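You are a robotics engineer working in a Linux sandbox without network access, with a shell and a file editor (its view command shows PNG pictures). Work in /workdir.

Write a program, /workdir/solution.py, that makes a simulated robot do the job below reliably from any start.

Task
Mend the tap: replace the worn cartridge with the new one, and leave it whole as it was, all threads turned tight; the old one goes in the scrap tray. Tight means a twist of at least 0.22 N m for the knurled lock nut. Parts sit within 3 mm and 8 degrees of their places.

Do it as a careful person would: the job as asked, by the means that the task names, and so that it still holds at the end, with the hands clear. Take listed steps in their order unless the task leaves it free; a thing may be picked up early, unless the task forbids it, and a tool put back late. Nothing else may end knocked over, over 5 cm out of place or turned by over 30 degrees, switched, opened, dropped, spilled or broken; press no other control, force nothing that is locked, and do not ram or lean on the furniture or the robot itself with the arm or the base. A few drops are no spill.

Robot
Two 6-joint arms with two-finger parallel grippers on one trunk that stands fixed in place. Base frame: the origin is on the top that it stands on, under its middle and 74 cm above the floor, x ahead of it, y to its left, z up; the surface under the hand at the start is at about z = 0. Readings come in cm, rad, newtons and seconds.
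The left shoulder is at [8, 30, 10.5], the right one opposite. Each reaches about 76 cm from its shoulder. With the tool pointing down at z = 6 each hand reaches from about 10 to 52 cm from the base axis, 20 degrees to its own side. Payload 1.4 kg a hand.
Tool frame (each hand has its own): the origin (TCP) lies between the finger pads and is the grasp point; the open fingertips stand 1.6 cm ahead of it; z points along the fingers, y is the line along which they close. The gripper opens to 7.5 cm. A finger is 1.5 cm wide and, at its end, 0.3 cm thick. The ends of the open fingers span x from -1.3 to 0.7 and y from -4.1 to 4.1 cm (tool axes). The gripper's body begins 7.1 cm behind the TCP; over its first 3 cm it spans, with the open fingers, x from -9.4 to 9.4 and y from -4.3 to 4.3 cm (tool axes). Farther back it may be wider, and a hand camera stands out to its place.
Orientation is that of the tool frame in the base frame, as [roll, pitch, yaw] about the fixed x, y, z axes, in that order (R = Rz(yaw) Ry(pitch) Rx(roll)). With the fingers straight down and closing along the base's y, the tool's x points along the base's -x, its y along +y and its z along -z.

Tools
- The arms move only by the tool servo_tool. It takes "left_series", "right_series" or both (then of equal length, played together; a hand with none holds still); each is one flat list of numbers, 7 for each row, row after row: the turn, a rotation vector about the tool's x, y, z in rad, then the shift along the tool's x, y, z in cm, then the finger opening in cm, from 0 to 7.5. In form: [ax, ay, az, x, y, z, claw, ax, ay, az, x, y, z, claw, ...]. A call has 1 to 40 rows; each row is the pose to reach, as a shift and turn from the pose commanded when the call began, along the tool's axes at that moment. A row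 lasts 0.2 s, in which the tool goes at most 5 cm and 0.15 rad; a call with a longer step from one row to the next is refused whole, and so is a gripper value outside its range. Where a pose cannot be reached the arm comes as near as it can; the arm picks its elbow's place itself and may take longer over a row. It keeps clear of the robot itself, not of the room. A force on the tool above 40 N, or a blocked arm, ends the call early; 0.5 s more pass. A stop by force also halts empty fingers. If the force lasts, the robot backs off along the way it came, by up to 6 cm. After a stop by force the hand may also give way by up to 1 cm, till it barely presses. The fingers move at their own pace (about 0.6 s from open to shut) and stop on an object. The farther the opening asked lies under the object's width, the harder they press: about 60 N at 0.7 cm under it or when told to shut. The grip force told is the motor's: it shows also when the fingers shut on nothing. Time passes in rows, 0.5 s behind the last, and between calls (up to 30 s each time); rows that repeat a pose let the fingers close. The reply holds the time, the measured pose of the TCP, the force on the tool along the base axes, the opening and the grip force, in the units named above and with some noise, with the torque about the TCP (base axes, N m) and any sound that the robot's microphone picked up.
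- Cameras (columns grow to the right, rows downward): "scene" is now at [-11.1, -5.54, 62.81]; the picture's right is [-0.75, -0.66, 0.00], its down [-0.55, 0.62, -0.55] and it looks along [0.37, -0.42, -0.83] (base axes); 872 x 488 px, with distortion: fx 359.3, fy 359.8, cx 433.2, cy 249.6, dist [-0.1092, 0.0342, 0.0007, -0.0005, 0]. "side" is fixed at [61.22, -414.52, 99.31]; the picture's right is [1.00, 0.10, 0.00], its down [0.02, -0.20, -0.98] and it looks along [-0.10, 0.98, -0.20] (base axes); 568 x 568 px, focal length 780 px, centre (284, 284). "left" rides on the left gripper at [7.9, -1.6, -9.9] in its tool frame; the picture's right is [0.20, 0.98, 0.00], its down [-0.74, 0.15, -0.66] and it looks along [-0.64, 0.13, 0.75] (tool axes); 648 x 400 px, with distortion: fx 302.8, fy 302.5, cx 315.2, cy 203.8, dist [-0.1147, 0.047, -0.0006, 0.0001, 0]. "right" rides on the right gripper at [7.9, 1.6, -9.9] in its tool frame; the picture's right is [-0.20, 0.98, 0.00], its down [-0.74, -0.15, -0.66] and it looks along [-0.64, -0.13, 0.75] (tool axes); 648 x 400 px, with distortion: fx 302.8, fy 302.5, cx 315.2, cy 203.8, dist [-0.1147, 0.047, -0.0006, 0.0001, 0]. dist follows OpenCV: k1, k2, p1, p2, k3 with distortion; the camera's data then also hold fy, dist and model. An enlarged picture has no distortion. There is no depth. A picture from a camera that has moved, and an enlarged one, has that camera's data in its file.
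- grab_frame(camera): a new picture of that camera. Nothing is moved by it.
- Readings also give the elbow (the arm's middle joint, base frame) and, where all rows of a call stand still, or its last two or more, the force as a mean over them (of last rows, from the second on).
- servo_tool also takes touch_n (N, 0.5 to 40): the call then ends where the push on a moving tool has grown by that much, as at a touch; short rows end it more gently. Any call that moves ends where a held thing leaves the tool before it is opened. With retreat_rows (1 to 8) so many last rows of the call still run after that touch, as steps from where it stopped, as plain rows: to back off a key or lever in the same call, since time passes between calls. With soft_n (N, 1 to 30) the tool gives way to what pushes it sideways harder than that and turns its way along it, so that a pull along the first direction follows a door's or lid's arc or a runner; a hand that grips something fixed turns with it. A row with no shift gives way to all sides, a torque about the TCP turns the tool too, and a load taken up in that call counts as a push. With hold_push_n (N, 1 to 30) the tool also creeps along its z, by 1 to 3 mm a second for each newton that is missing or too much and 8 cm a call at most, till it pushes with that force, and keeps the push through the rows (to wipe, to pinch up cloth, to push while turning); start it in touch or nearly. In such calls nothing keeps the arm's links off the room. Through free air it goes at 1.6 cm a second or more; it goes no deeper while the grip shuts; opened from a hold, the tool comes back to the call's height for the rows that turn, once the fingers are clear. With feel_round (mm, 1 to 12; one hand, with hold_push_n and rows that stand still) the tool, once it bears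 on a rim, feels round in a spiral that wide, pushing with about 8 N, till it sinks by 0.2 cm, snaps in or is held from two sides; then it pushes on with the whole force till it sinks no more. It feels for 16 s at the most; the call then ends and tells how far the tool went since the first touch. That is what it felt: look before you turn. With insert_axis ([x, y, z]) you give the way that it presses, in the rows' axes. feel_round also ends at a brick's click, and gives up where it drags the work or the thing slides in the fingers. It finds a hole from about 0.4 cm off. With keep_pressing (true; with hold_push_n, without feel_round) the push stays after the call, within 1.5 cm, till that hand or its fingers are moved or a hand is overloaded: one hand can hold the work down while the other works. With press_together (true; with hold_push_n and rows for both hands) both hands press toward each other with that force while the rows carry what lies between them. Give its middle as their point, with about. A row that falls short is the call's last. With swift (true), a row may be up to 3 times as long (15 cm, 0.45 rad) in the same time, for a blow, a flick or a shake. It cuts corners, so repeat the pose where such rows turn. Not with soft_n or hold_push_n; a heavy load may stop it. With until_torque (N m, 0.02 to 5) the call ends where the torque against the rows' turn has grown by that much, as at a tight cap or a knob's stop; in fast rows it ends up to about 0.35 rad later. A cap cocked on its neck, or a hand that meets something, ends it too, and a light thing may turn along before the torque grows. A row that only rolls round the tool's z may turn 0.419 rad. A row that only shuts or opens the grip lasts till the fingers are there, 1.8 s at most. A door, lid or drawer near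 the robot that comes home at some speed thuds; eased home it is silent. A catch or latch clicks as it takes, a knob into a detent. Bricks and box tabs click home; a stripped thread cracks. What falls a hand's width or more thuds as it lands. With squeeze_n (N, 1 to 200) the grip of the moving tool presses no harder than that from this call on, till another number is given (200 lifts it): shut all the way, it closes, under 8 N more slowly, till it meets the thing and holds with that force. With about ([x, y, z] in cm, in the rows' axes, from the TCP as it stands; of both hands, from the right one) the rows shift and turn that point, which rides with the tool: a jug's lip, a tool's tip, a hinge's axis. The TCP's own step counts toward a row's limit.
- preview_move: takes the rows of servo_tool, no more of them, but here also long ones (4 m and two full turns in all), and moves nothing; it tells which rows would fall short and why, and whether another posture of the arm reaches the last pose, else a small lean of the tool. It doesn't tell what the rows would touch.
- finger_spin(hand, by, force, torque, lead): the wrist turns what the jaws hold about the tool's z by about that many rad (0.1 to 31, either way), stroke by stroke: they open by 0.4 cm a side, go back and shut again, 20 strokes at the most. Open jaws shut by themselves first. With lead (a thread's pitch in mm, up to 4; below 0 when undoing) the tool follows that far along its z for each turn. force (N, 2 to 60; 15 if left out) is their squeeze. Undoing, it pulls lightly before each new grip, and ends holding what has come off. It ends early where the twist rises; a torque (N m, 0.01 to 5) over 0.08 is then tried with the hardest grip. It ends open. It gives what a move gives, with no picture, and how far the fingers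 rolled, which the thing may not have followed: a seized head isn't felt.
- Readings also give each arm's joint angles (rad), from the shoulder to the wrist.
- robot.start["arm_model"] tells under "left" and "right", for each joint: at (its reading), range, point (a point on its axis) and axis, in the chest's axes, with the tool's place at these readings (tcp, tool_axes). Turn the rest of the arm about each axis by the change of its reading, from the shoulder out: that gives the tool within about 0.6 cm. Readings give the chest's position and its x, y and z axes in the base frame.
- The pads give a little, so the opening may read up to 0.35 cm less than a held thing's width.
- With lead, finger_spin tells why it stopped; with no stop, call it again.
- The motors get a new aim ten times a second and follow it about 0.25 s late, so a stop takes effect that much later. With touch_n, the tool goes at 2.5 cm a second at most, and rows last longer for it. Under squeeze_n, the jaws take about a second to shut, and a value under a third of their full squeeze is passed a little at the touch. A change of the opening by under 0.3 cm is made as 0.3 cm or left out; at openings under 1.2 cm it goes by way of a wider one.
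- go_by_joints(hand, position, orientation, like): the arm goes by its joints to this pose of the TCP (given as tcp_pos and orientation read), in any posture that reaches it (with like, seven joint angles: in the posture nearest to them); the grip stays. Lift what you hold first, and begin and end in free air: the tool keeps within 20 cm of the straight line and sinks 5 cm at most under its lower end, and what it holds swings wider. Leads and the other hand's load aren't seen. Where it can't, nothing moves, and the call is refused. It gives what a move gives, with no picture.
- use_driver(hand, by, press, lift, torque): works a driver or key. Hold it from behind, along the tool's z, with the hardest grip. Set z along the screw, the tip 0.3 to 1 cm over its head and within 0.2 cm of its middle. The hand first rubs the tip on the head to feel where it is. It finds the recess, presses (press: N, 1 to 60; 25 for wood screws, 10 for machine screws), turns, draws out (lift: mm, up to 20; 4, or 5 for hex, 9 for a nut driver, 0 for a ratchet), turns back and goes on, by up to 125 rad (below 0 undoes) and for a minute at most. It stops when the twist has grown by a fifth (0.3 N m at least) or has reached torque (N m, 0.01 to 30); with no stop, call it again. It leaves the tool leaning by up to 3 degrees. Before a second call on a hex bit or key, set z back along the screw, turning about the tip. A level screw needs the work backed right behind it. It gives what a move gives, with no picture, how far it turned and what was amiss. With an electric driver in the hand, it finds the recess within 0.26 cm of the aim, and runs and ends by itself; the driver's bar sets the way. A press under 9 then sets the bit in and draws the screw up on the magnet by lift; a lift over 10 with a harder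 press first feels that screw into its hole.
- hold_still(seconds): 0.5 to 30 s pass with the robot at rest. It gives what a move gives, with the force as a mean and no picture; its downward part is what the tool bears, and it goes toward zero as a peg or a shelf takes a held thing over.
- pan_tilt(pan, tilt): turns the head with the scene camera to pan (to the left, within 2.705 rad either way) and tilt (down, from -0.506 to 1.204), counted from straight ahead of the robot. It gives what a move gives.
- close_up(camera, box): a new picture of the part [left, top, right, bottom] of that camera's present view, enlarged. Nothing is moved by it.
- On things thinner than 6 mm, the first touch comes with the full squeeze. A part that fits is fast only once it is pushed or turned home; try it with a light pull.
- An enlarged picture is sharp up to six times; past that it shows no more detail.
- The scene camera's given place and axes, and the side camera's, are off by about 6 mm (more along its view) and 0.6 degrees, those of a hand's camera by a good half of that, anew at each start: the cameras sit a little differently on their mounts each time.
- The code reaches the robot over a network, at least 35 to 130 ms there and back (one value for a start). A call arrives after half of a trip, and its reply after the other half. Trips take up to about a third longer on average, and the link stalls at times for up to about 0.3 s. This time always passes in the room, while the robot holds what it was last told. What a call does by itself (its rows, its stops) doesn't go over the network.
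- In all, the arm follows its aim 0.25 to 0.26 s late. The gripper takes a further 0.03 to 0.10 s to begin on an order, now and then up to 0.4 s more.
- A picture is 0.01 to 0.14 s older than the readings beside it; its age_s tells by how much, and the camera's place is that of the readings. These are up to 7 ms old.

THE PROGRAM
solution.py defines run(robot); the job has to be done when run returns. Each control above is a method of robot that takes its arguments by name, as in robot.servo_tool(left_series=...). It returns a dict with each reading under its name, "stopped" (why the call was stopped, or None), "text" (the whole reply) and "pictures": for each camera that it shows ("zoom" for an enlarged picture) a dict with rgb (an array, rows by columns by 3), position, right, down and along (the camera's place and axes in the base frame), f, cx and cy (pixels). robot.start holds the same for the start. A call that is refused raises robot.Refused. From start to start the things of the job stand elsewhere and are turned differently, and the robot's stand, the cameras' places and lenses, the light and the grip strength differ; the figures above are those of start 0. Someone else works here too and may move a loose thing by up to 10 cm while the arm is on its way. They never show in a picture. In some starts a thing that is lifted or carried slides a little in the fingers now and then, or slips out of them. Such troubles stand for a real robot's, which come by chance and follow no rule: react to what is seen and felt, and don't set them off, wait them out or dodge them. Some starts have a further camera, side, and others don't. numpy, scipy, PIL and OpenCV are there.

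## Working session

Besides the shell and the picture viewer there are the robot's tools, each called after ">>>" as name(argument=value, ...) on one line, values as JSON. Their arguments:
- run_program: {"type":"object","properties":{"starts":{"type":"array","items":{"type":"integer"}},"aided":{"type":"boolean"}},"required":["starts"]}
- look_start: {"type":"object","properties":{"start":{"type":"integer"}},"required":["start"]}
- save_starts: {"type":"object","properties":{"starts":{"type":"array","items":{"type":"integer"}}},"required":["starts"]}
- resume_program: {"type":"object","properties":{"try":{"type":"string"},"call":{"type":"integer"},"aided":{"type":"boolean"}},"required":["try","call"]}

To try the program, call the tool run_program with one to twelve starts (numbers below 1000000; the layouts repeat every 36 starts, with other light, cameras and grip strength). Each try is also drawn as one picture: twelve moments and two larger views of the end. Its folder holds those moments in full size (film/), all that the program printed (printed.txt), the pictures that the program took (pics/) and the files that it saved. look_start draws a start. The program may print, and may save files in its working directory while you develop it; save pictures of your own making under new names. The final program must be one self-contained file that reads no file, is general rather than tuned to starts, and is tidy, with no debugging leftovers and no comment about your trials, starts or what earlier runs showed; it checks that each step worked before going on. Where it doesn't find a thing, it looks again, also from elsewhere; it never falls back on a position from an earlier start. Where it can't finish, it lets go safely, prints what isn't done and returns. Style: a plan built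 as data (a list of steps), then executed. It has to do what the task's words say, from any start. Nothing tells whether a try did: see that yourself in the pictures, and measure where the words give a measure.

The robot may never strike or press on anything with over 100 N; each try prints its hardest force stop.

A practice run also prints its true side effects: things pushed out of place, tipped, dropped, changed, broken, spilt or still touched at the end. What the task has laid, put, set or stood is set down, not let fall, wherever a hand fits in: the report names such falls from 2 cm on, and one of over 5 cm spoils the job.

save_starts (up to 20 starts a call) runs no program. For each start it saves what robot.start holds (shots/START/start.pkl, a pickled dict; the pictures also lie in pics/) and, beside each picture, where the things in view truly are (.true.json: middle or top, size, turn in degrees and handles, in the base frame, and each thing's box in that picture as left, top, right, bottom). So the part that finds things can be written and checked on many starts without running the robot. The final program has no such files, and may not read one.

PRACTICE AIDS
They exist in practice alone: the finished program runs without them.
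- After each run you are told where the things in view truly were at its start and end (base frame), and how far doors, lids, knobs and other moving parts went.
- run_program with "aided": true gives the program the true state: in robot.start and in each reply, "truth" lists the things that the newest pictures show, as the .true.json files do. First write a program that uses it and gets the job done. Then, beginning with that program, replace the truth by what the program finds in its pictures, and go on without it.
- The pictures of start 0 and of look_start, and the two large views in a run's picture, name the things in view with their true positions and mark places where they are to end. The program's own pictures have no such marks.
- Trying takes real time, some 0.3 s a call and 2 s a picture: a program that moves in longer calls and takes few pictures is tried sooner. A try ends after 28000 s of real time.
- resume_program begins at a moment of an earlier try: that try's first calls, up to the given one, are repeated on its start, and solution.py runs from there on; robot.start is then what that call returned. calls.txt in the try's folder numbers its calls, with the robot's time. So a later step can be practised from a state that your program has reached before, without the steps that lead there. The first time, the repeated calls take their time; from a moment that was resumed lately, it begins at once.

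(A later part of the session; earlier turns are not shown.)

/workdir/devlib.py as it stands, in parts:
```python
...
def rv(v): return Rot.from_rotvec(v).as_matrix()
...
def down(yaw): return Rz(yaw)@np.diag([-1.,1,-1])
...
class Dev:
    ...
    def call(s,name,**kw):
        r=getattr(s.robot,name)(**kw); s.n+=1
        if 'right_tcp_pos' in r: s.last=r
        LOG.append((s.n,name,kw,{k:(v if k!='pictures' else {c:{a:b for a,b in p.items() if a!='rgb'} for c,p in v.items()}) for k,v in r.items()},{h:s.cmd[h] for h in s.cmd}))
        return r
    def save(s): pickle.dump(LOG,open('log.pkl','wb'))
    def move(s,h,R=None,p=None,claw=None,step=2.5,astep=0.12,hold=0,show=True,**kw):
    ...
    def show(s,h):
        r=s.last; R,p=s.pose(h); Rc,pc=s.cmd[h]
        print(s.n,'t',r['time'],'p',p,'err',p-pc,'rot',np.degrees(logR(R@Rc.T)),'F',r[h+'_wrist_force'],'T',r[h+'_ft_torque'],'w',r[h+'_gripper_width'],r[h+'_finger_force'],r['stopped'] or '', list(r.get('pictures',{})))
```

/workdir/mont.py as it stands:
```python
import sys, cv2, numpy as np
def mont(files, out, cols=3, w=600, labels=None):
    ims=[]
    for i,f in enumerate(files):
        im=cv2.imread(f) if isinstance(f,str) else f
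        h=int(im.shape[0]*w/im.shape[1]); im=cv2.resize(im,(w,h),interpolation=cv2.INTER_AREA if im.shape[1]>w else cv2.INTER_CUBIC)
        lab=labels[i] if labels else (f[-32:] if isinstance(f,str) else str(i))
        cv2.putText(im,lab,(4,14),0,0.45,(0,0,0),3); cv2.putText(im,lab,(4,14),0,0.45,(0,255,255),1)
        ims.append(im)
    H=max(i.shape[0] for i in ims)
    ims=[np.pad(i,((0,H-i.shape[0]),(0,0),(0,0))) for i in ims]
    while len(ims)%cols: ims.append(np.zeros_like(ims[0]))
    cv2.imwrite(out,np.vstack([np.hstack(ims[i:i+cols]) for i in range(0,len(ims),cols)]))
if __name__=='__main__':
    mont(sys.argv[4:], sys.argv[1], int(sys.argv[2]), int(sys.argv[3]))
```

```bash
cd /workdir; head -42 runs/003_start0/printed.txt | cut -c1-250; ls runs/003_start0 runs/003_start0/pics | grep -v json | tr '\n' ' '
```

```text
2 t 3.1 p [ 33.16 -21.98  16.88] err [ 0.16  0.02 -0.12] rot [ 0.46 -0.12 -0.71] F [4.5, 1.8, 2.8] T [0.05, -0.01, -0.03] w 7.49 0.1  []
time: 3.1
left_tcp_pos: [39.96, 29.7, 13.02]
left_orientation: [-3.135, 0.009, -3.133]
left_wrist_force: [-0.2, -0.7, -0.6]
left_ft_torque: [-0.01, -0.01, 0.0]
left_gripper_width: 7.49
left_finger_force: 0.1
left_joint angles: [0.003, 0.431, 0.0, 1.276, 1.426, 1.564, 0.012]
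left_elbow: [19.0, 29.89, 34.5]
right_tcp_pos: [33.16, -21.98, 16.88]
right_orientation: [3.135, 0.005, -2.754]
right_wrist_force: [4.5, 1.8, 2.8]
right_ft_torque: [0.05, -0.01, -0.03]
right_gripper_width: 7.49
right_finger_force: 0.1
right_joint angles: [0.297, 0.222, 0.0, 1.403, 1.513, 1.564, -0.091]
right_elbow: [13.49, -27.73, 36.31]
right joints allow a turn about the tool's z of: [2.269, -1.92]
chest position: [0.0, 0.0, 10.5]
chest axes: [[1.0, 0.0, 0.0], [0.0, 1.0, 0.0], [0.0, 0.0, 1.0]]
head pan, tilt: [-0.3, 0.998]
4 t 5.1 p [ 29.88 -11.55  16.84] err [ 1.88 -6.55 -0.16] rot [ 0.63 -0.11 -9.19] F [-4.3, -3.5, -3.7] T [0.06, 0.0, 0.03] w 7.49 0.1  []
6 t 6.7 p [ 24.41 -15.77  16.83] err [ 0.91 -5.77 -0.17] rot [-0.05  0.67 -9.31] F [1.5, 2.5, 2.3] T [-0.01, 0.07, 0.03] w 7.49 0.1  []
8 t 9.3 p [ 24.39 -15.74  16.81] err [ 0.89 -5.74 -0.19] rot [ 0.34  0.26 -8.69] F [2.5, 2.7, 3.1] T [-0.01, 0.03, 0.06] w 7.49 0.0  []
11 t 10.4 p [ 24.53 -15.67  16.83] err [ 0.83 -5.67 -0.17] rot [ 0.34  0.2  -9.32] F [-4.0, -1.3, -2.8] T [0.0, 0.02, 0.04] w 7.49 0.0  []
12 t 11.3 p [ 24.73 -15.74  16.85] err [ 0.83 -5.74 -0.15] rot [ 0.27  0.09 -9.6 ] F [-3.7, -2.6, -3.1] T [0.03, 0.06, 0.0] w 7.49 0.0  []
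13 t 12.1 p [ 24.92 -15.72  16.75] err [ 0.82 -5.72 -0.25] rot [ 0.12  0.28 -9.77] F [-4.5, -2.0, -3.3] T [-0.01, 0.04, -0.03] w 7.49 0.0  []
14 t 12.9 p [ 25.1  -15.71  16.75] err [ 0.8  -5.71 -0.25] rot [  0.23   0.27 -10.  ] F [-3.4, -2.3, -3.0] T [0.02, 0.04, -0.03] w 7.49 0.0  []
15 t 13.8 p [ 25.32 -15.69  16.79] err [ 0.82 -5.69 -0.21] rot [  0.23   0.21 -10.  ] F [-3.9, -2.4, -3.1] T [0.0, 0.04, -0.04] w 7.49 0.1  []
16 t 14.6 p [ 25.59 -15.77  16.83] err [ 0.89 -5.77 -0.17] rot [  0.33   0.09 -10.  ] F [-3.5, -2.3, -2.3] T [0.01, 0.05, -0.07] w 7.49 0.1  []
17 t 15.5 p [ 25.56 -15.65  16.88] err [ 0.86 -5.85 -0.12] rot [ 0.33  0.09 -9.77] F [-4.8, -2.5, -3.2] T [0.03, 0.04, -0.03] w 7.49 0.0  []
18 t 16.3 p [ 25.61 -15.54  16.77] err [ 0.91 -5.94 -0.23] rot [ 0.22  0.15 -9.72] F [-3.4, -2.6, -3.5] T [0.05, 0.02, 0.0] w 7.49 0.1  []
19 t 17.2 p [ 25.69 -15.32  16.8 ] err [ 0.99 -5.92 -0.2 ] rot [ 0.22  0.21 -9.26] F [-4.0, -3.6, -3.1] T [0.02, 0.06, 0.05] w 7.49 0.1  []
20 t 18.0 p [ 25.74 -15.17  16.81] err [ 1.04 -5.97 -0.19] rot [ 0.34  0.2  -9.26] F [-3.1, -3.9, -3.4] T [0.01, 0.02, 0.05] w 7.49 0.0  []
21 t 18.9 p [ 25.68 -14.98  16.73] err [ 0.98 -5.98 -0.27] rot [ 0.23  0.27 -9.14] F [-3.2, -2.8, -2.4] T [-0.01, 0.05, 0.06] w 7.49 0.1  []
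22 t 19.7 p [ 25.78 -14.69  16.78] err [ 1.08 -5.89 -0.22] rot [ 0.33  0.15 -9.14] F [-2.9, -3.2, -1.9] T [-0.01, 0.03, 0.03] w 7.49 0.1  []
23 t 20.6 p [ 25.6  -14.75  16.77] err [ 1.1  -5.75 -0.23] rot [ 0.22  0.15 -9.32] F [4.0, 2.1, 1.8] T [0.04, 0.05, 0.03] w 7.49 0.1  []
24 t 21.4 p [ 25.38 -14.87  16.76] err [ 1.08 -5.67 -0.24] rot [ 0.23  0.27 -9.32] F [4.2, 2.2, 3.2] T [-0.01, 0.03, 0.02] w 7.49 0.1  []
25 t 22.3 p [ 25.15 -15.12  16.75] err [ 1.05 -5.72 -0.25] rot [ 0.23  0.27 -9.49] F [3.8, 2.9, 2.3] T [0.02, 0.04, 0.02] w 7.49 0.1  []
26 t 23.1 p [ 24.93 -15.24  16.85] err [ 1.03 -5.64 -0.15] rot [ 0.33  0.09 -9.49] F [3.7, 2.7, 1.6] T [0.01, 0.03, 0.04] w 7.49 0.1  []
27 t 24.0 p [ 24.71 -15.41  16.84] err [ 1.01 -5.61 -0.16] rot [ 0.34  0.2  -9.49] F [3.3, 1.9, 2.8] T [0.03, 0.02, 0.02] w 7.49 0.0  []
runs/003_start0: calls.txt film film.png log.pkl pics printed.txt solution.py  runs/003_start0/pics: 000_left.png 000_right.png 000_scene.png 000_side.png 003_right.png 006_right.png 008_right.png 010_right.png 011_scene.png 034_right.png 036_right.png 039_right.png 041_right.png 043_right.png 048_left.png 049_scene.png 
```

View /workdir/runs/003_start0/film.png

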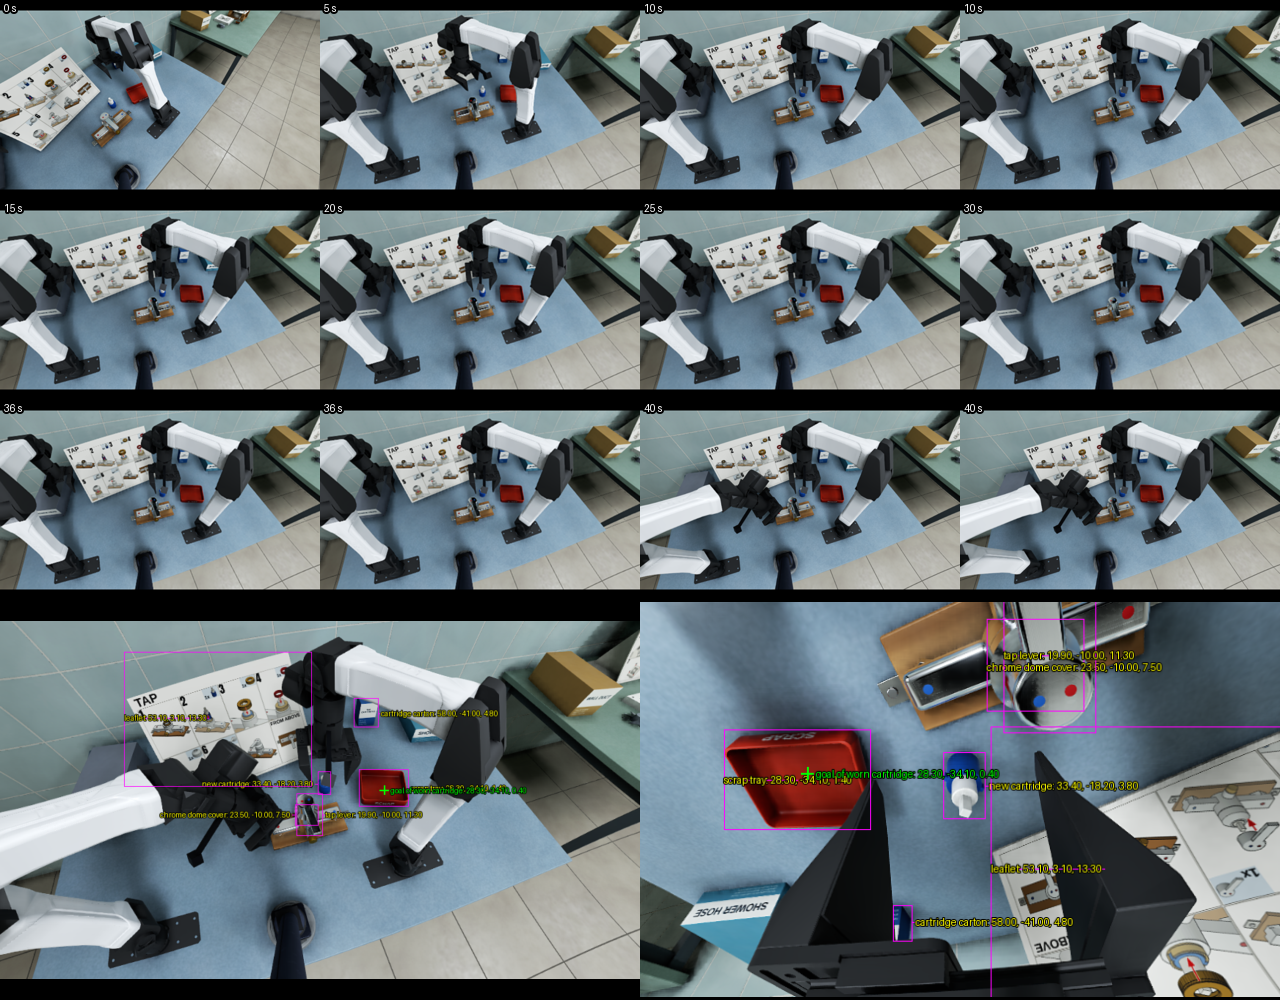

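```bash
cd /workdir; python3 -c "
import pickle
L=pickle.load(open('runs/003_start0/log.pkl','rb'))
print([l for l in L[3][3]['text'].split('\n') if not l.startswith('left')]); print([k for k in L[3][3] if 'left' not in k]); print(L[4][3]); print(L[4][3]['truth'][:3])" | cut -c1-1500
cd runs/003_start0/pics; python3 ../../../mont.py ../../../view/a.png 3 648 003_right.png 006_right.png 008_right.png 034_right.png 036_right.png 039_right.png 041_right.png 043_right.png 048_left.png
```

```text
['time: 5.1', 'right_tcp_pos: [29.88, -11.55, 16.84]', 'right_orientation: [3.135, 0.009, -2.452]', 'right_wrist_force: [-4.3, -3.5, -3.7]', 'right_ft_torque: [0.06, 0.0, 0.03]', 'right_gripper_width: 7.49', 'right_finger_force: 0.1', 'right_joint angles: [0.66, 0.295, 0.0, 1.311, 1.527, 1.564, -0.03]', 'right_elbow: [13.61, -24.08, 35.8]', 'right hand out of reach, approached as far as the arm can: row 6 (row 6: joint 4 at its end (1 is at the shoulder); short by 2.3 cm and 0.052 rad)', "right joints allow a turn about the tool's z of: [2.094, -2.094]", 'chest position: [0.0, 0.0, 10.5]', 'chest axes: [[1.0, 0.0, 0.0], [0.0, 1.0, 0.0], [0.0, 0.0, 1.0]]', 'head pan, tilt: [-0.3, 0.998]']
['stopped', 'text', 'time', 'right_tcp_pos', 'right_orientation', 'right_wrist_force', 'right_ft_torque', 'right_gripper_width', 'right_finger_force', 'right_joint angles', 'right_elbow', 'right hand out of reach, approached as far as the arm can', "right joints allow a turn about the tool's z of", 'chest position', 'chest axes', 'head pan, tilt', 'truth', 'pictures']
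{'stopped': None, 'text': 'taken', 'taken': '', 'truth': [{'name': 'new cartridge', 'centre': [33.4, -18.2, 3.8], 'size': [4.1, 3.5, 7.6], 'yaw': 48.0, 'tilt': 0, 'foot_top_z': [0.0, 7.6]}, {'name': 'chrome dome cover', 'centre': [23.5, -10.0, 7.5], 'size': [5.6, 5.6, 3.3], 'yaw': -90.0, 'tilt': 0, 'foot_top_z': [5.8, 9.1]}, {'name': 'tap lever', 'centre': [19.9, -10.0, 11.3], 'size': [4.2, 11.4, 3.8], 'yaw': -90.0, 'tilt': 0, 'foot_top_z': [9.3, 13.2]}, {'name': 'scrap tray', 'top': [28.3, -34.1, 0.4], 'size': [12.0, 10.0], 'yaw': -109.0}, {'name': 'shower head carton', 'centre': [50.0, 42.0, 4.0], 'size': [14.0, 27.0, 8.0], 'yaw': -99.0, 'tilt': 0, 'foot_top_z': [0.0, 8.0]}, {'name': 'scrap tray', 'centre': [28.3, -34.1, 1.4], 'size': [13.0, 11.0, 2.8], 'yaw': -109.0, 'tilt': 0, 'foot_top_z': [0.0, 2.8]}, {'name': 'leaflet', 'centre': [53.1, 3.1, 13.3], 'size': [42.0, 19.3, 26.5], 'yaw': -79.0, 'tilt': 0, 'foot_top_z': [0.0, 26.5]}, {'name': 'cartridge carton', 'centre': [58.0, -41.0, 4.8], 'size': [6.0, 5.0, 9.5], 'yaw': -99.0, 'tilt': 0, 'foot_top_z': [0.0, 9.5]}], 'pictures': {'right': {'position': array([ 22.63, -15.4 ,  26.73]), 'right': array([-0.4659,  0.8847,  0.0117]), 'down': array([0.667 , 0.3425, 0.6618]), 'along': array([ 0.5815,  0.3161, -0.7497]), 'f': 302.8, 'cx': 315.2, 'cy': 203.8, 'fy': 302.5, 'dist': array([-1.147e-01,  4.700e-02, -6.000e-04,  1.000e-04,  0.000e+00]), 'model': 'radial', 'age_s': 0.048}}}
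[{'name': 'new cartridge', 'centre': [33.4, -18.2, 3.8], 'size': [4.1, 3.5, 7.6], 'yaw': 48.0, 'tilt': 0, 'foot_top_z': [0.0, 7.6]}, {'name': 'chrome dome cover', 'centre': [23.5, -10.0, 7.5], 'size': [5.6, 5.6, 3.3], 'yaw': -90.0, 'tilt': 0, 'foot_top_z': [5.8, 9.1]}, {'name': 'tap lever', 'centre': [19.9, -10.0, 11.3], 'size': [4.2, 11.4, 3.8], 'yaw': -90.0, 'tilt': 0, 'foot_top_z': [9.3, 13.2]}]
```

View /workdir/view/a.png

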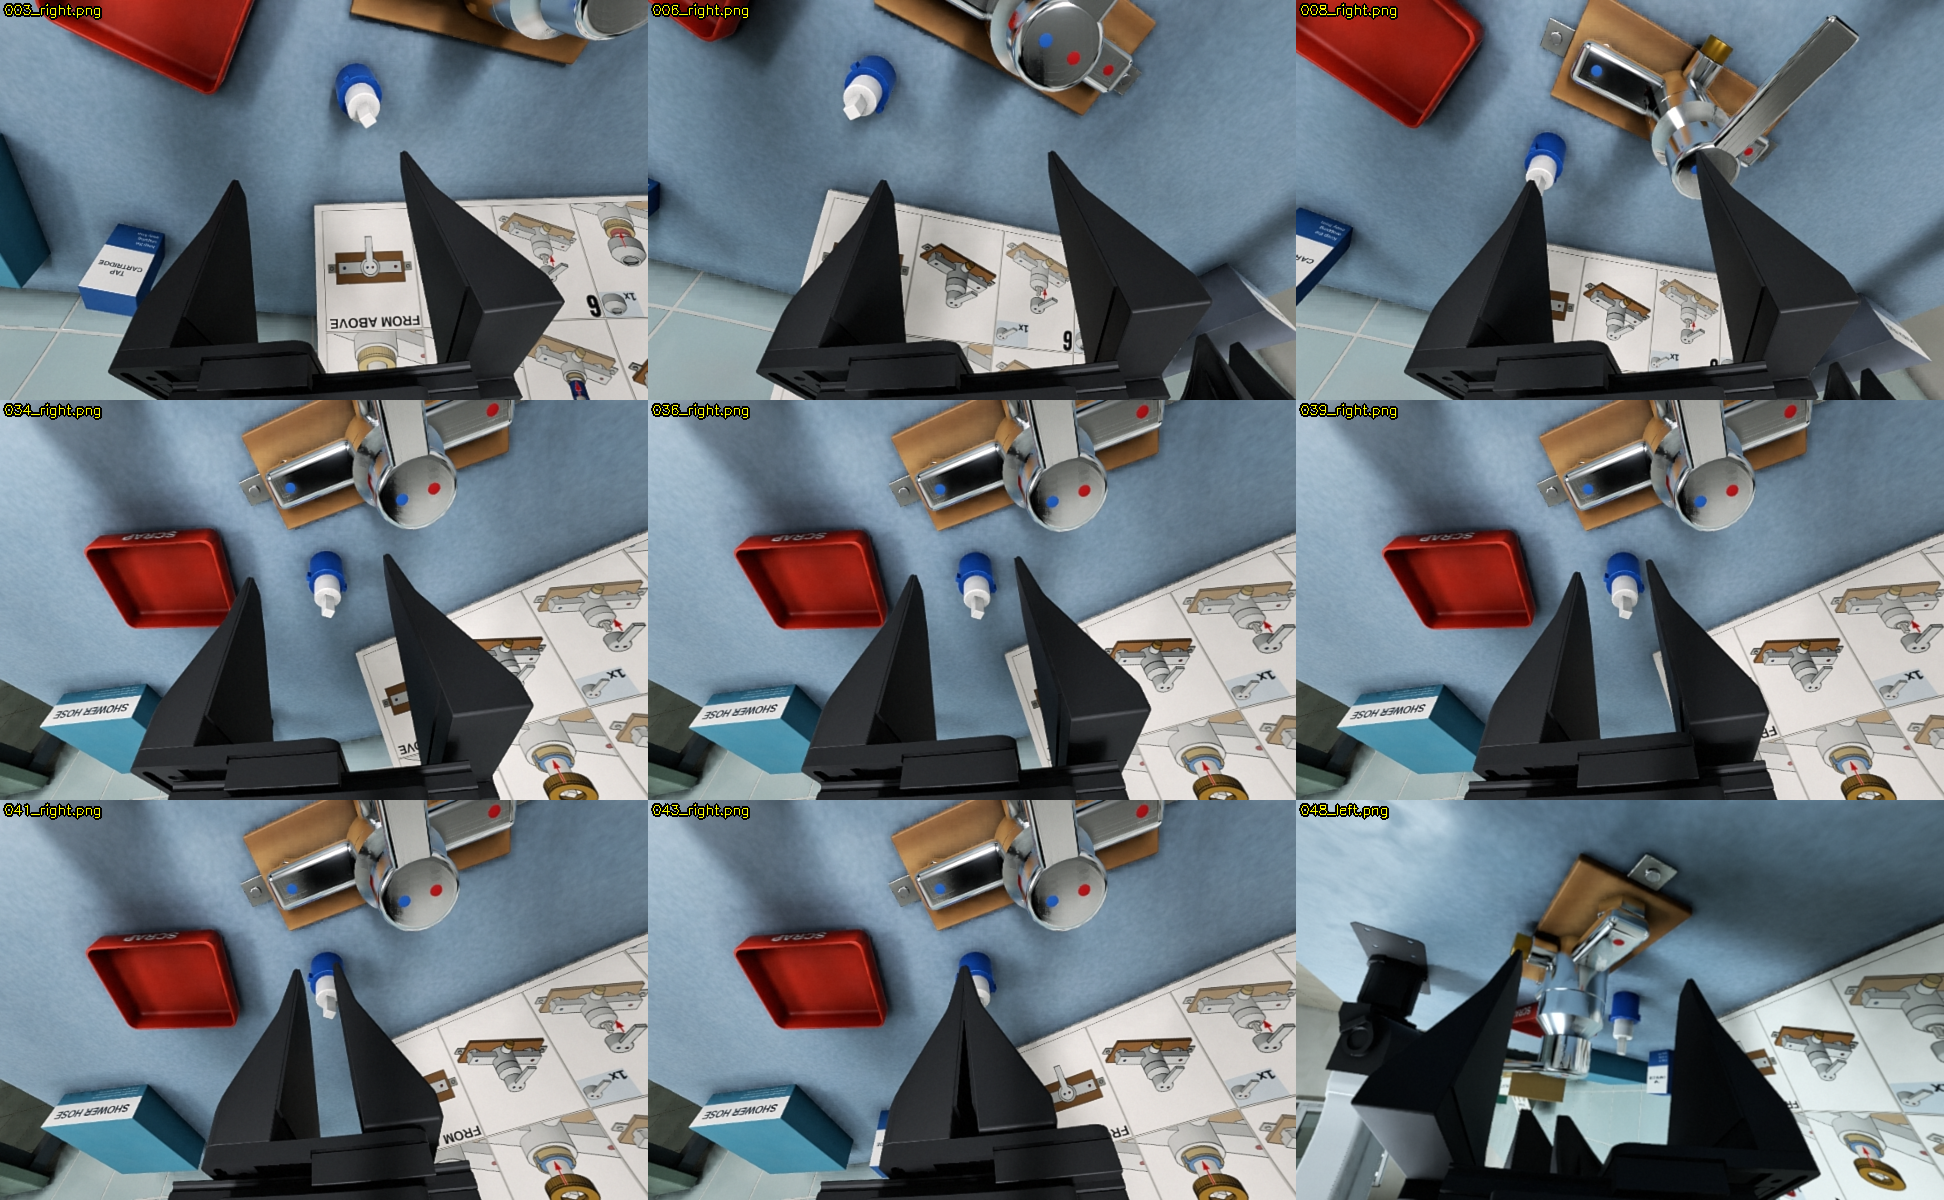

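```bash
cd /workdir; cat >> devlib.py <<'EOF'
def project(pic,P):
    P=np.atleast_2d(P)-pic['position']
    x=P@pic['right']/(P@pic['along']); y=P@pic['down']/(P@pic['along'])
    if 'dist' in pic:
        k1,k2,p1,p2,k3=pic['dist']; r2=x*x+y*y; g=1+k1*r2+k2*r2*r2+k3*r2**3
        x,y=x*g+2*p1*x*y+p2*(r2+2*x*x), y*g+p1*(r2+2*y*y)+2*p2*x*y
    return np.c_[pic['f']*x+pic['cx'],pic.get('fy',pic['f'])*y+pic['cy']]
def shoot(D,cam,tag,box=None):
    if box is None: pic=D.call('grab_frame',camera=cam)['pictures'][cam]
    else: pic=D.call('close_up',camera=cam,box=[float(b) for b in box])['pictures']['zoom']
    rec=dict(pic); rec['read']={k:v for k,v in D.last.items() if k not in('pictures','text')}; rec['cam']=cam; rec['box']=box; rec['cmd']=dict(D.cmd)
    pickle.dump(rec,open(f'shot_{tag}.pkl','wb'))
    return pic
EOF
cat > exp.py <<'EOF'
def run(robot):
    D=Dev(robot); h='right'
    D.call('pan_tilt',pan=-0.3,tilt=1.0)
    D.move(h,down(0.3),[33,-22,16.5])
    D.move(h,down(0.0),[23.5,-10,16.5])
    for i in range(4):
        D.call('hold_still',seconds=0.7); D.show(h)
    k=0
    for yaw,p in [(0,[23.5,-10,16.5]),(0,[19,-10,16.5]),(0.85,[21,-13,16.5]),(1.57,[23.5,-13,16.5]),(2.3,[25,-12,16.5]),(-0.8,[21,-8,16.5]),(0,[15,-14,16.5]),(0,[15,-6,16.5])]:
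        D.move(h,down(yaw),p)
        D.call('hold_still',seconds=1.5); D.show(h)
        pic=shoot(D,h,f'a{k}'); k+=1
    D.move(h,down(0),[21,-10,16.5])
    shoot(D,h,'z0',[160,0,484,200])
    for i,d in enumerate([[.1,0,0]]*3+[[-.1,0,0]]*3+[[0,.1,0]]*3+[[0,-.1,0]]*3):
        D.move(h,p=D.cmd[h][1]+d)
        shoot(D,h,f'b{i}')
        D.call('hold_still',seconds=2); D.show(h)
        shoot(D,h,f'c{i}')
    D.save()
EOF
cat devlib.py exp.py > solution.py
```

```text
(no output)
```

>>> run_program(starts=[0])

```text
start 0: the program ran to its end; ended at 94 s after 81 calls; force stops 0; side effects: none; picture: runs/004_start0/film.png
truly, at the start (base frame, cm): new cartridge middle [33.4, -18.2, 3.8], turned 48.0 degrees; chrome dome cover middle [23.5, -10.0, 7.5], turned -90.0 degrees; tap lever middle [19.9, -10.0, 11.3], turned -90.0 degrees; scrap tray top [28.3, -34.1, 0.4], turned -109.0 degrees; scrap tray middle [28.3, -34.1, 1.4], turned -109.0 degrees; shower head carton middle [50.0, 42.0, 4.0], turned -99.0 degrees; cartridge carton middle [58.0, -41.0, 4.8], turned -99.0 degrees; leaflet middle [53.1, 3.1, 13.3], turned -79.0 degrees; shower hose carton middle [52.0, -62.0, 3.0], turned -99.0 degrees
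truly, at the end (base frame, cm): new cartridge middle [33.4, -18.2, 3.8], turned 48.0 degrees; chrome dome cover middle [23.5, -10.0, 7.5], turned -90.0 degrees; tap lever middle [19.9, -10.0, 11.3], turned -90.0 degrees; scrap tray top [28.3, -34.1, 0.4], turned -109.0 degrees; shower head carton middle [50.0, 42.0, 4.0], turned -99.0 degrees; scrap tray middle [28.3, -34.1, 1.4], turned -109.0 degrees; leaflet middle [53.1, 3.1, 13.3], turned -79.0 degrees
5 -0.03] rot [ 0.26  0.11 -0.38] F [-2.3, -1.7, -2.4] T [0.01, 0.0, -0.08] w 7.49 0.1  []
46 t 60.4 p [21.12 -9.9  16.46] err [-0.08  0.1  -0.04] rot [ 0.32  0.11 -0.32] F [0.1, -0.6, 1.4] T [0.01, 0.0, -0.05] w 7.49 0.0  []
48 t 63.2 p [21.12 -9.9  16.45] err [-0.08  0.1  -0.05] rot [ 0.32  0.11 -0.32] F [0.1, -0.4, 0.1] T [0.01, 0.02, -0.02] w 7.49 0.1  []
50 t 64.2 p [21.08 -9.87 16.45] err [-0.02  0.13 -0.05] rot [ 0.32  0.11 -0.09] F [-0.7, -2.2, -3.2] T [0.04, 0.03, -0.01] w 7.49 0.0  []
52 t 67.0 p [21.09 -9.86 16.46] err [-0.01  0.14 -0.04] rot [ 0.32  0.11 -0.09] F [-0.6, -1.5, -0.7] T [0.03, -0.03, 0.02] w 7.49 0.0  []
54 t 68.0 p [20.98 -9.83 16.45] err [-0.02  0.17 -0.05] rot [0.32 0.11 0.02] F [3.0, 2.0, 1.5] T [0.01, 0.0, 0.01] w 7.49 0.1  []
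56 t 70.8 p [20.97 -9.83 16.45] err [-0.03  0.17 -0.05] rot [0.32 0.11 0.02] F [1.5, 1.4, 0.9] T [0.04, 0.01, 0.04] w 7.49 0.0  []
58 t 71.8 p [20.95 -9.81 16.44] err [-0.05  0.09 -0.06] rot [0.32 0.11 0.09] F [-0.2, -0.8, -0.7] T [0.02, 0.03, 0.02] w 7.49 0.1  []
60 t 74.6 p [20.95 -9.8  16.45] err [-0.05  0.1  -0.05] rot [0.32 0.11 0.09] F [-0.8, -1.2, -0.4] T [0.06, 0.03, 0.01] w 7.49 0.1  []
62 t 75.6 p [20.95 -9.8  16.45] err [-0.05  0.   -0.05] rot [0.32 0.11 0.09] F [-0.4, -0.7, -1.3] T [0.02, -0.01, 0.03] w 7.49 0.1  []
64 t 78.3 p [20.96 -9.8  16.45] err [-0.04  0.   -0.05] rot [0.32 0.11 0.09] F [-0.7, -0.7, -1.0] T [0.04, 0.0, 0.02] w 7.49 0.1  []
66 t 79.3 p [20.97 -9.73 16.44] err [-0.03 -0.03 -0.06] rot [0.32 0.12 0.21] F [-2.4, -4.0, -3.1] T [-0.03, 0.0, 0.02] w 7.49 0.2  []
68 t 82.2 p [20.96 -9.72 16.45] err [-0.04 -0.02 -0.05] rot [0.32 0.12 0.32] F [-1.8, -1.9, -0.7] T [0.03, 0.05, 0.01] w 7.49 0.0  []
70 t 83.2 p [20.96 -9.73 16.46] err [-0.04  0.07 -0.04] rot [0.32 0.   0.21] F [2.0, 0.9, 0.7] T [0.04, 0.02, 0.04] w 7.49 0.1  []
72 t 86.0 p [20.96 -9.74 16.46] err [-0.04  0.06 -0.04] rot [0.32 0.12 0.21] F [1.8, 1.3, 0.6] T [0.07, 0.04, 0.06] w 7.49 0.0  []
74 t 87.0 p [21.01 -9.82 16.47] err [ 0.01  0.08 -0.03] rot [ 0.26  0.11 -0.03] F [2.3, 2.7, 2.6] T [0.01, 0.03, -0.01] w 7.49 0.0  []
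76 t 89.8 p [21.01 -9.83 16.47] err [ 0.01  0.07 -0.03] rot [ 0.26  0.11 -0.03] F [2.7, 3.0, 1.3] T [0.03, 0.0, 0.03] w 7.49 0.1  []
78 t 90.8 p [21.06 -9.89 16.45] err [ 0.06  0.11 -0.05] rot [ 0.32  0.11 -0.21] F [0.7, 0.9, 0.0] T [0.06, 0.0, 0.03] w 7.49 0.0  []
80 t 93.6 p [21.06 -9.9  16.46] err [ 0.06  0.1  -0.04] rot [ 0.32  0.11 -0.21] F [0.6, 1.7, -0.3] T [0.02, 0.0, -0.02] w 7.49 0.0  []
```

```bash
cd /workdir; d=$(ls -d runs/* | tail -1); cut -c1-130 $d/printed.txt | head -32; cd $d/pics;  python3 ../../../mont.py ../../../view/a.png 3 648 $(ls *right.png | sed -n 2,9p) *zoom.png
```

```text
2 t 3.1 p [ 33.17 -22.08  16.41] err [ 0.17 -0.08 -0.09] rot [ 0.45 -0.16 -0.19] F [4.7, 1.5, 2.6] T [0.05, -0.01, 0.01] w 7.49 0.
3 t 5.2 p [ 23.21 -10.3   16.48] err [-0.29 -0.3  -0.02] rot [0.2  0.69 1.69] F [4.7, 2.3, 1.7] T [0.0, 0.04, 0.06] w 7.49 0.0  []
4 t 6.7 p [ 23.29 -10.19  16.44] err [-0.21 -0.19 -0.06] rot [0.09 0.63 0.61] F [-0.8, -2.7, -2.0] T [0.06, 0.03, 0.0] w 7.49 0.1 
5 t 8.1 p [ 23.29 -10.19  16.44] err [-0.21 -0.19 -0.06] rot [0.09 0.52 0.61] F [-1.2, -1.6, -1.5] T [0.02, 0.05, 0.06] w 7.49 0.0
6 t 9.4 p [ 23.3  -10.19  16.45] err [-0.2  -0.19 -0.05] rot [0.09 0.52 0.61] F [-0.7, -1.1, -1.4] T [0.01, 0.05, 0.05] w 7.49 0.1
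7 t 10.8 p [ 23.3  -10.18  16.45] err [-0.2  -0.18 -0.05] rot [0.09 0.52 0.61] F [-1.3, -0.6, -0.9] T [0.03, 0.02, 0.02] w 7.49 0.
8 t 11.6 p [ 23.3  -10.18  16.46] err [-0.2  -0.18 -0.04] rot [0.09 0.52 0.61] F [-1.2, -1.0, -2.0] T [-0.01, 0.06, 0.0] w 7.49 0.
9 t 13.7 p [ 23.31 -10.18  16.46] err [-0.19 -0.18 -0.04] rot [0.09 0.52 0.61] F [-1.2, -0.5, -0.8] T [0.01, 0.04, 0.04] w 7.49 0.
11 t 14.9 p [ 19.05 -10.02  16.48] err [ 0.05 -0.02 -0.02] rot [0.02 0.63 1.12] F [2.2, 1.8, 2.7] T [0.01, 0.05, 0.01] w 7.49 0.0 
12 t 17.1 p [18.97 -9.99 16.5 ] err [-0.03  0.01  0.  ] rot [0.02 0.63 0.49] F [2.7, 2.2, 1.9] T [0.0, 0.06, 0.07] w 7.49 0.0  []
14 t 19.4 p [ 20.75 -12.86  16.48] err [-0.25  0.14 -0.02] rot [-0.01  0.59 -1.63] F [1.9, 2.4, 2.2] T [0.0, 0.08, -0.04] w 7.49 0
15 t 21.6 p [ 20.82 -12.94  16.48] err [-0.18  0.06 -0.02] rot [-0.05  0.55 -0.6 ] F [0.8, 1.9, 0.3] T [0.02, 0.08, -0.06] w 7.49 
17 t 23.7 p [ 23.24 -13.04  16.4 ] err [-0.26 -0.04 -0.1 ] rot [ 0.01  0.49 -1.51] F [-2.3, -3.4, -1.8] T [0.02, 0.08, -0.03] w 7.
18 t 25.9 p [ 23.35 -13.03  16.37] err [-0.15 -0.03 -0.13] rot [ 0.    0.49 -0.54] F [-1.8, -3.3, -2.3] T [0.04, 0.05, -0.05] w 7.
20 t 28.3 p [ 24.82 -11.98  16.44] err [-0.18  0.02 -0.06] rot [ 0.08  0.34 -1.05] F [3.2, 3.2, 2.1] T [0.04, 0.03, -0.07] w 7.49 
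21 t 30.4 p [ 24.82 -11.99  16.43] err [-0.18  0.01 -0.07] rot [ 0.08  0.34 -0.31] F [2.0, 2.8, 0.8] T [0.01, 0.03, -0.03] w 7.49 
23 t 36.4 p [20.9  -8.04 16.48] err [-0.1  -0.04 -0.02] rot [0.02 0.55 1.63] F [3.2, 1.9, 3.2] T [0.0, 0.06, 0.01] w 7.49 0.0  []
24 t 38.5 p [20.94 -7.98 16.48] err [-0.06  0.02 -0.02] rot [-0.06  0.47  0.31] F [3.5, 1.2, 1.9] T [0.03, 0.08, 0.07] w 7.49 0.1 
26 t 40.7 p [ 15.19 -13.76  16.53] err [0.19 0.24 0.03] rot [ 0.49  0.11 -1.58] F [3.2, 1.7, 2.1] T [0.05, 0.02, -0.01] w 7.49 0.0
27 t 42.9 p [ 15.17 -13.84  16.53] err [0.17 0.16 0.03] rot [ 0.49  0.11 -0.61] F [2.4, 1.3, 1.1] T [0.05, -0.03, -0.04] w 7.49 0.
29 t 44.5 p [14.92 -6.24 16.41] err [-0.08 -0.24 -0.09] rot [0.2  0.52 0.61] F [-1.3, -2.9, -2.3] T [-0.03, 0.04, 0.05] w 7.49 0.0
30 t 46.6 p [14.92 -6.1  16.47] err [-0.08 -0.1  -0.03] rot [0.32 0.4  0.32] F [-0.6, -2.7, -0.5] T [0.01, 0.06, 0.04] w 7.49 0.1 
32 t 48.1 p [20.73 -9.99 16.41] err [-0.27  0.01 -0.09] rot [ 0.21  0.17 -0.89] F [-3.6, -3.8, -3.1] T [0.02, -0.01, -0.03] w 7.49
34 t 49.1 p [20.83 -9.99 16.41] err [-0.27  0.01 -0.09] rot [ 0.21  0.17 -0.49] F [-3.1, -2.6, -3.7] T [0.04, 0.04, -0.05] w 7.49 
36 t 51.9 p [20.84 -9.98 16.42] err [-0.26  0.02 -0.08] rot [ 0.26  0.17 -0.49] F [-3.4, -3.0, -2.6] T [0.05, 0.01, -0.06] w 7.49 
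38 t 52.8 p [21.07 -9.9  16.42] err [-0.13  0.1  -0.08] rot [ 0.26  0.11 -0.49] F [-4.0, -2.5, -2.8] T [-0.01, 0.06, -0.02] w 7.49
40 t 55.6 p [21.09 -9.88 16.44] err [-0.11  0.12 -0.06] rot [ 0.26  0.11 -0.38] F [-3.0, -3.5, -2.0] T [0.02, 0.0, -0.05] w 7.49 0
42 t 56.6 p [21.16 -9.95 16.46] err [-0.14  0.05 -0.04] rot [ 0.26  0.11 -0.49] F [-3.3, -2.1, -3.6] T [0.02, 0.03, -0.03] w 7.49 
44 t 59.4 p [21.18 -9.95 16.47] err [-0.12  0.05 -0.03] rot [ 0.26  0.11 -0.38] F [-2.3, -1.7, -2.4] T [0.01, 0.0, -0.08] w 7.49 0
46 t 60.4 p [21.12 -9.9  16.46] err [-0.08  0.1  -0.04] rot [ 0.32  0.11 -0.32] F [0.1, -0.6, 1.4] T [0.01, 0.0, -0.05] w 7.49 0.0
48 t 63.2 p [21.12 -9.9  16.45] err [-0.08  0.1  -0.05] rot [ 0.32  0.11 -0.32] F [0.1, -0.4, 0.1] T [0.01, 0.02, -0.02] w 7.49 0.
50 t 64.2 p [21.08 -9.87 16.45] err [-0.02  0.13 -0.05] rot [ 0.32  0.11 -0.09] F [-0.7, -2.2, -3.2] T [0.04, 0.03, -0.01] w 7.49 
```

View /workdir/view/a.png

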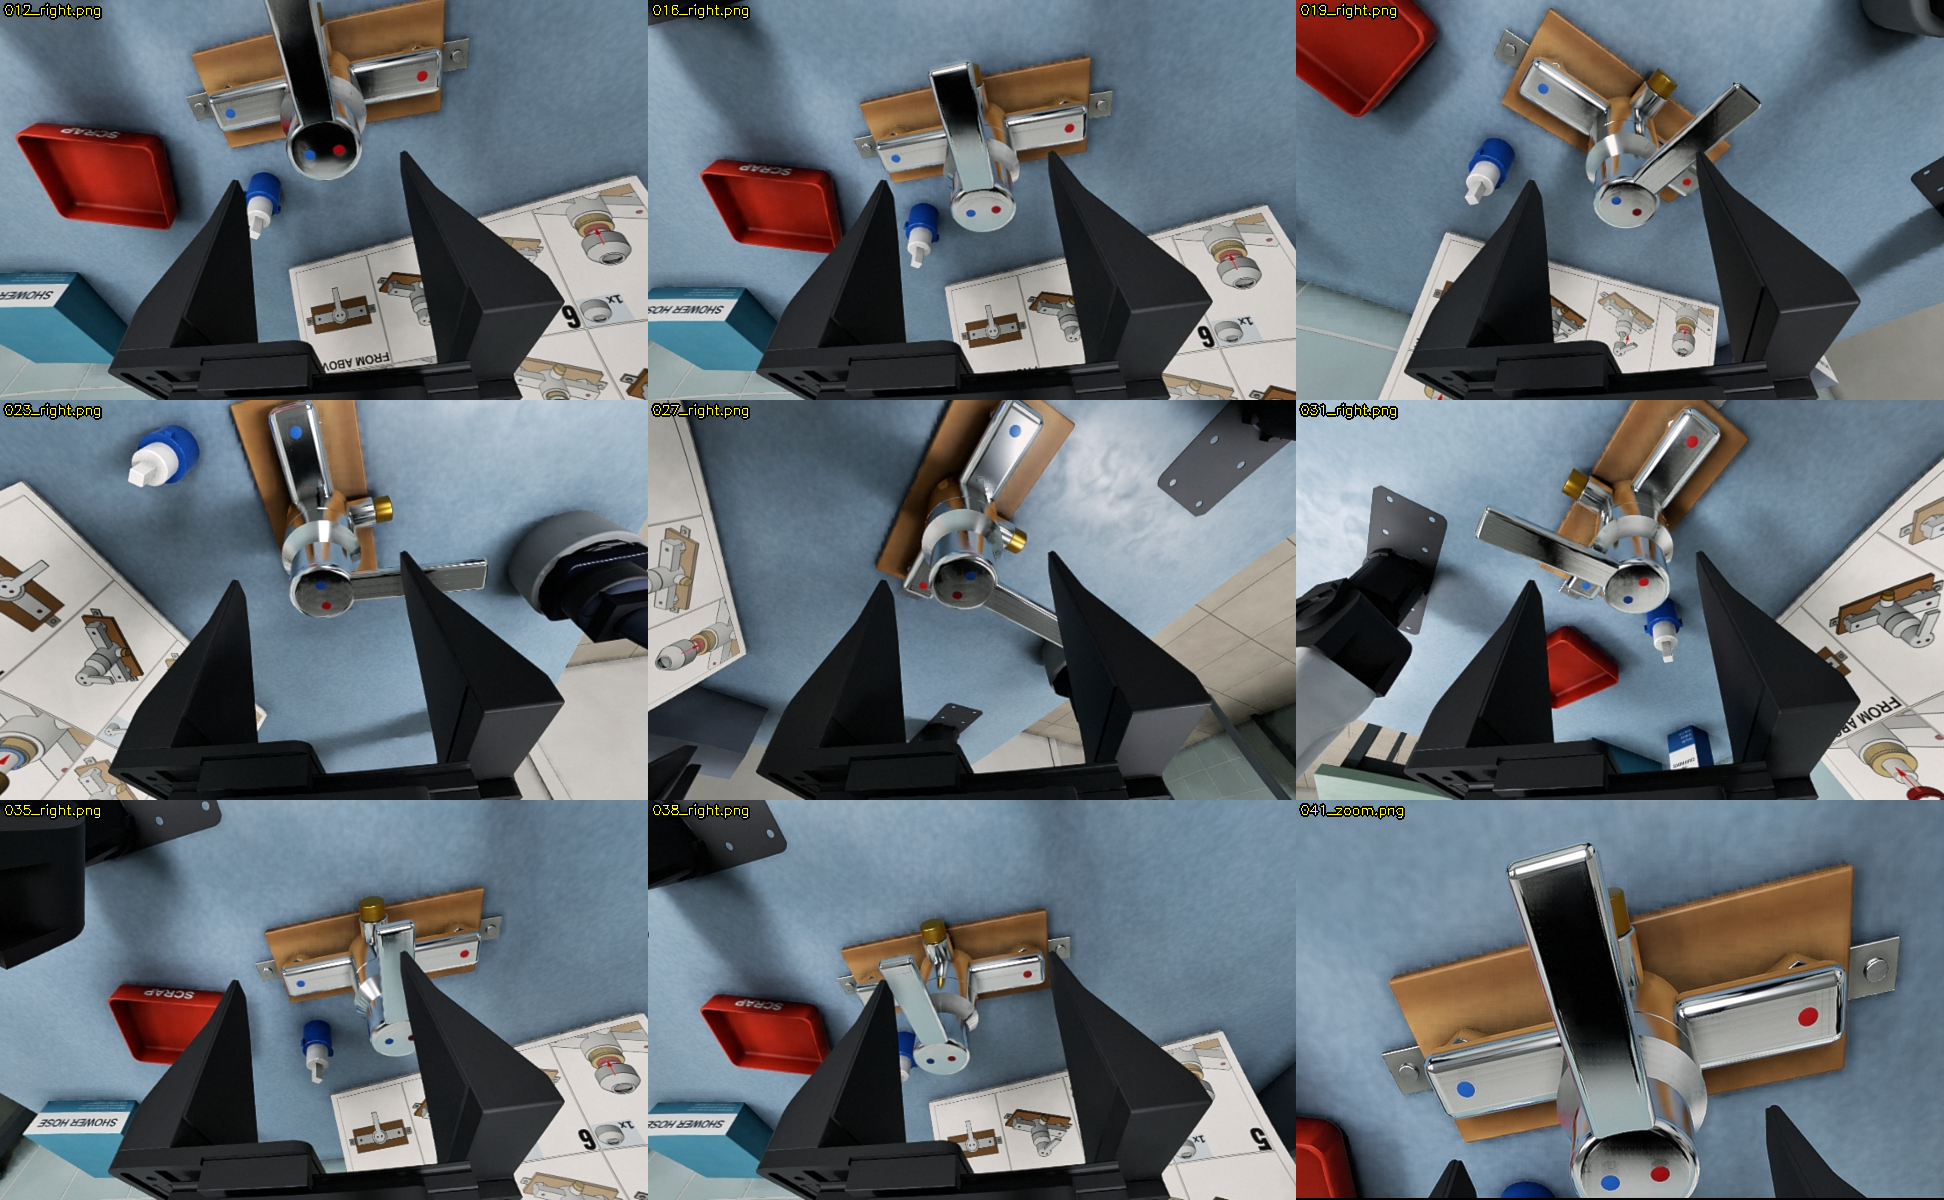

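```bash
cd /workdir; cat > off.py <<'EOF'
from devlib import *
import json, glob
from scipy.optimize import least_squares
from mont import mont
def loadpic(path):
    j=json.load(open(path.replace('.png','.json'))); p={k:(np.array(v) if isinstance(v,list) else v) for k,v in j.items()}
    p['rgb']=cv2.imread(path)[:,:,::-1].copy(); return p
def ray(pic,uv):
    uv=np.atleast_2d(uv).astype(float)
    x=(uv[:,0]-pic['cx'])/pic['f']; y=(uv[:,1]-pic['cy'])/pic.get('fy',pic['f'])
    if 'dist' in pic:
        q=cv2.undistortPointsIter(np.c_[x,y].reshape(-1,1,2),np.eye(3),np.array(pic['dist'],float),None,None,(3,30,1e-9)).reshape(-1,2); x,y=q.T
    return x[:,None]*pic['right']+y[:,None]*pic['down']+pic['along']
def onz(pic,uv,z):
    d=ray(pic,uv); return pic['position']+d*((z-pic['position'][2])/d[:,2])[:,None]
def moved(pic,x):
    q=dict(pic); R=rv(x[:3])
    for k in('right','down','along'): q[k]=R@pic[k]
    q['position']=pic['position']+x[3:6]; return q
def L(p): return pickle.load(open(p,'rb'))
EOF
python3 - <<'EOF'
from off import *
p=loadpic('runs/002_start0/pics/001_zoom.png')
print(onz(p,[(243,304),(537,63),(637,153),(343,418)],1.2))
print('dots',onz(p,[(310,306),(542,110)],4.5))
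print('lever dots',onz(p,[(361,140),(390,117)],13.2))
print('bolts',onz(p,[(271,379),(603,92)],0.6))
EOF
python3 -c "
import cv2
a=cv2.imread('runs/004_start0/pics/041_zoom.png'); cv2.imwrite('view/a.png',cv2.resize(a,None,fx=2.2,fy=2.2,interpolation=cv2.INTER_CUBIC))"
```

```text
[[ 28.43   0.56   1.2 ]
 [ 28.32 -19.29   1.2 ]
 [ 19.4  -19.23   1.2 ]
 [ 19.47   0.49   1.2 ]]
dots [[ 23.71  -1.93   4.5 ]
 [ 23.65 -16.8    4.5 ]]
lever dots [[ 23.52  -8.56  13.2 ]
 [ 23.51 -10.17  13.2 ]]
bolts [[ 24.22   1.86   0.6 ]
 [ 24.2  -20.73   0.6 ]]
```

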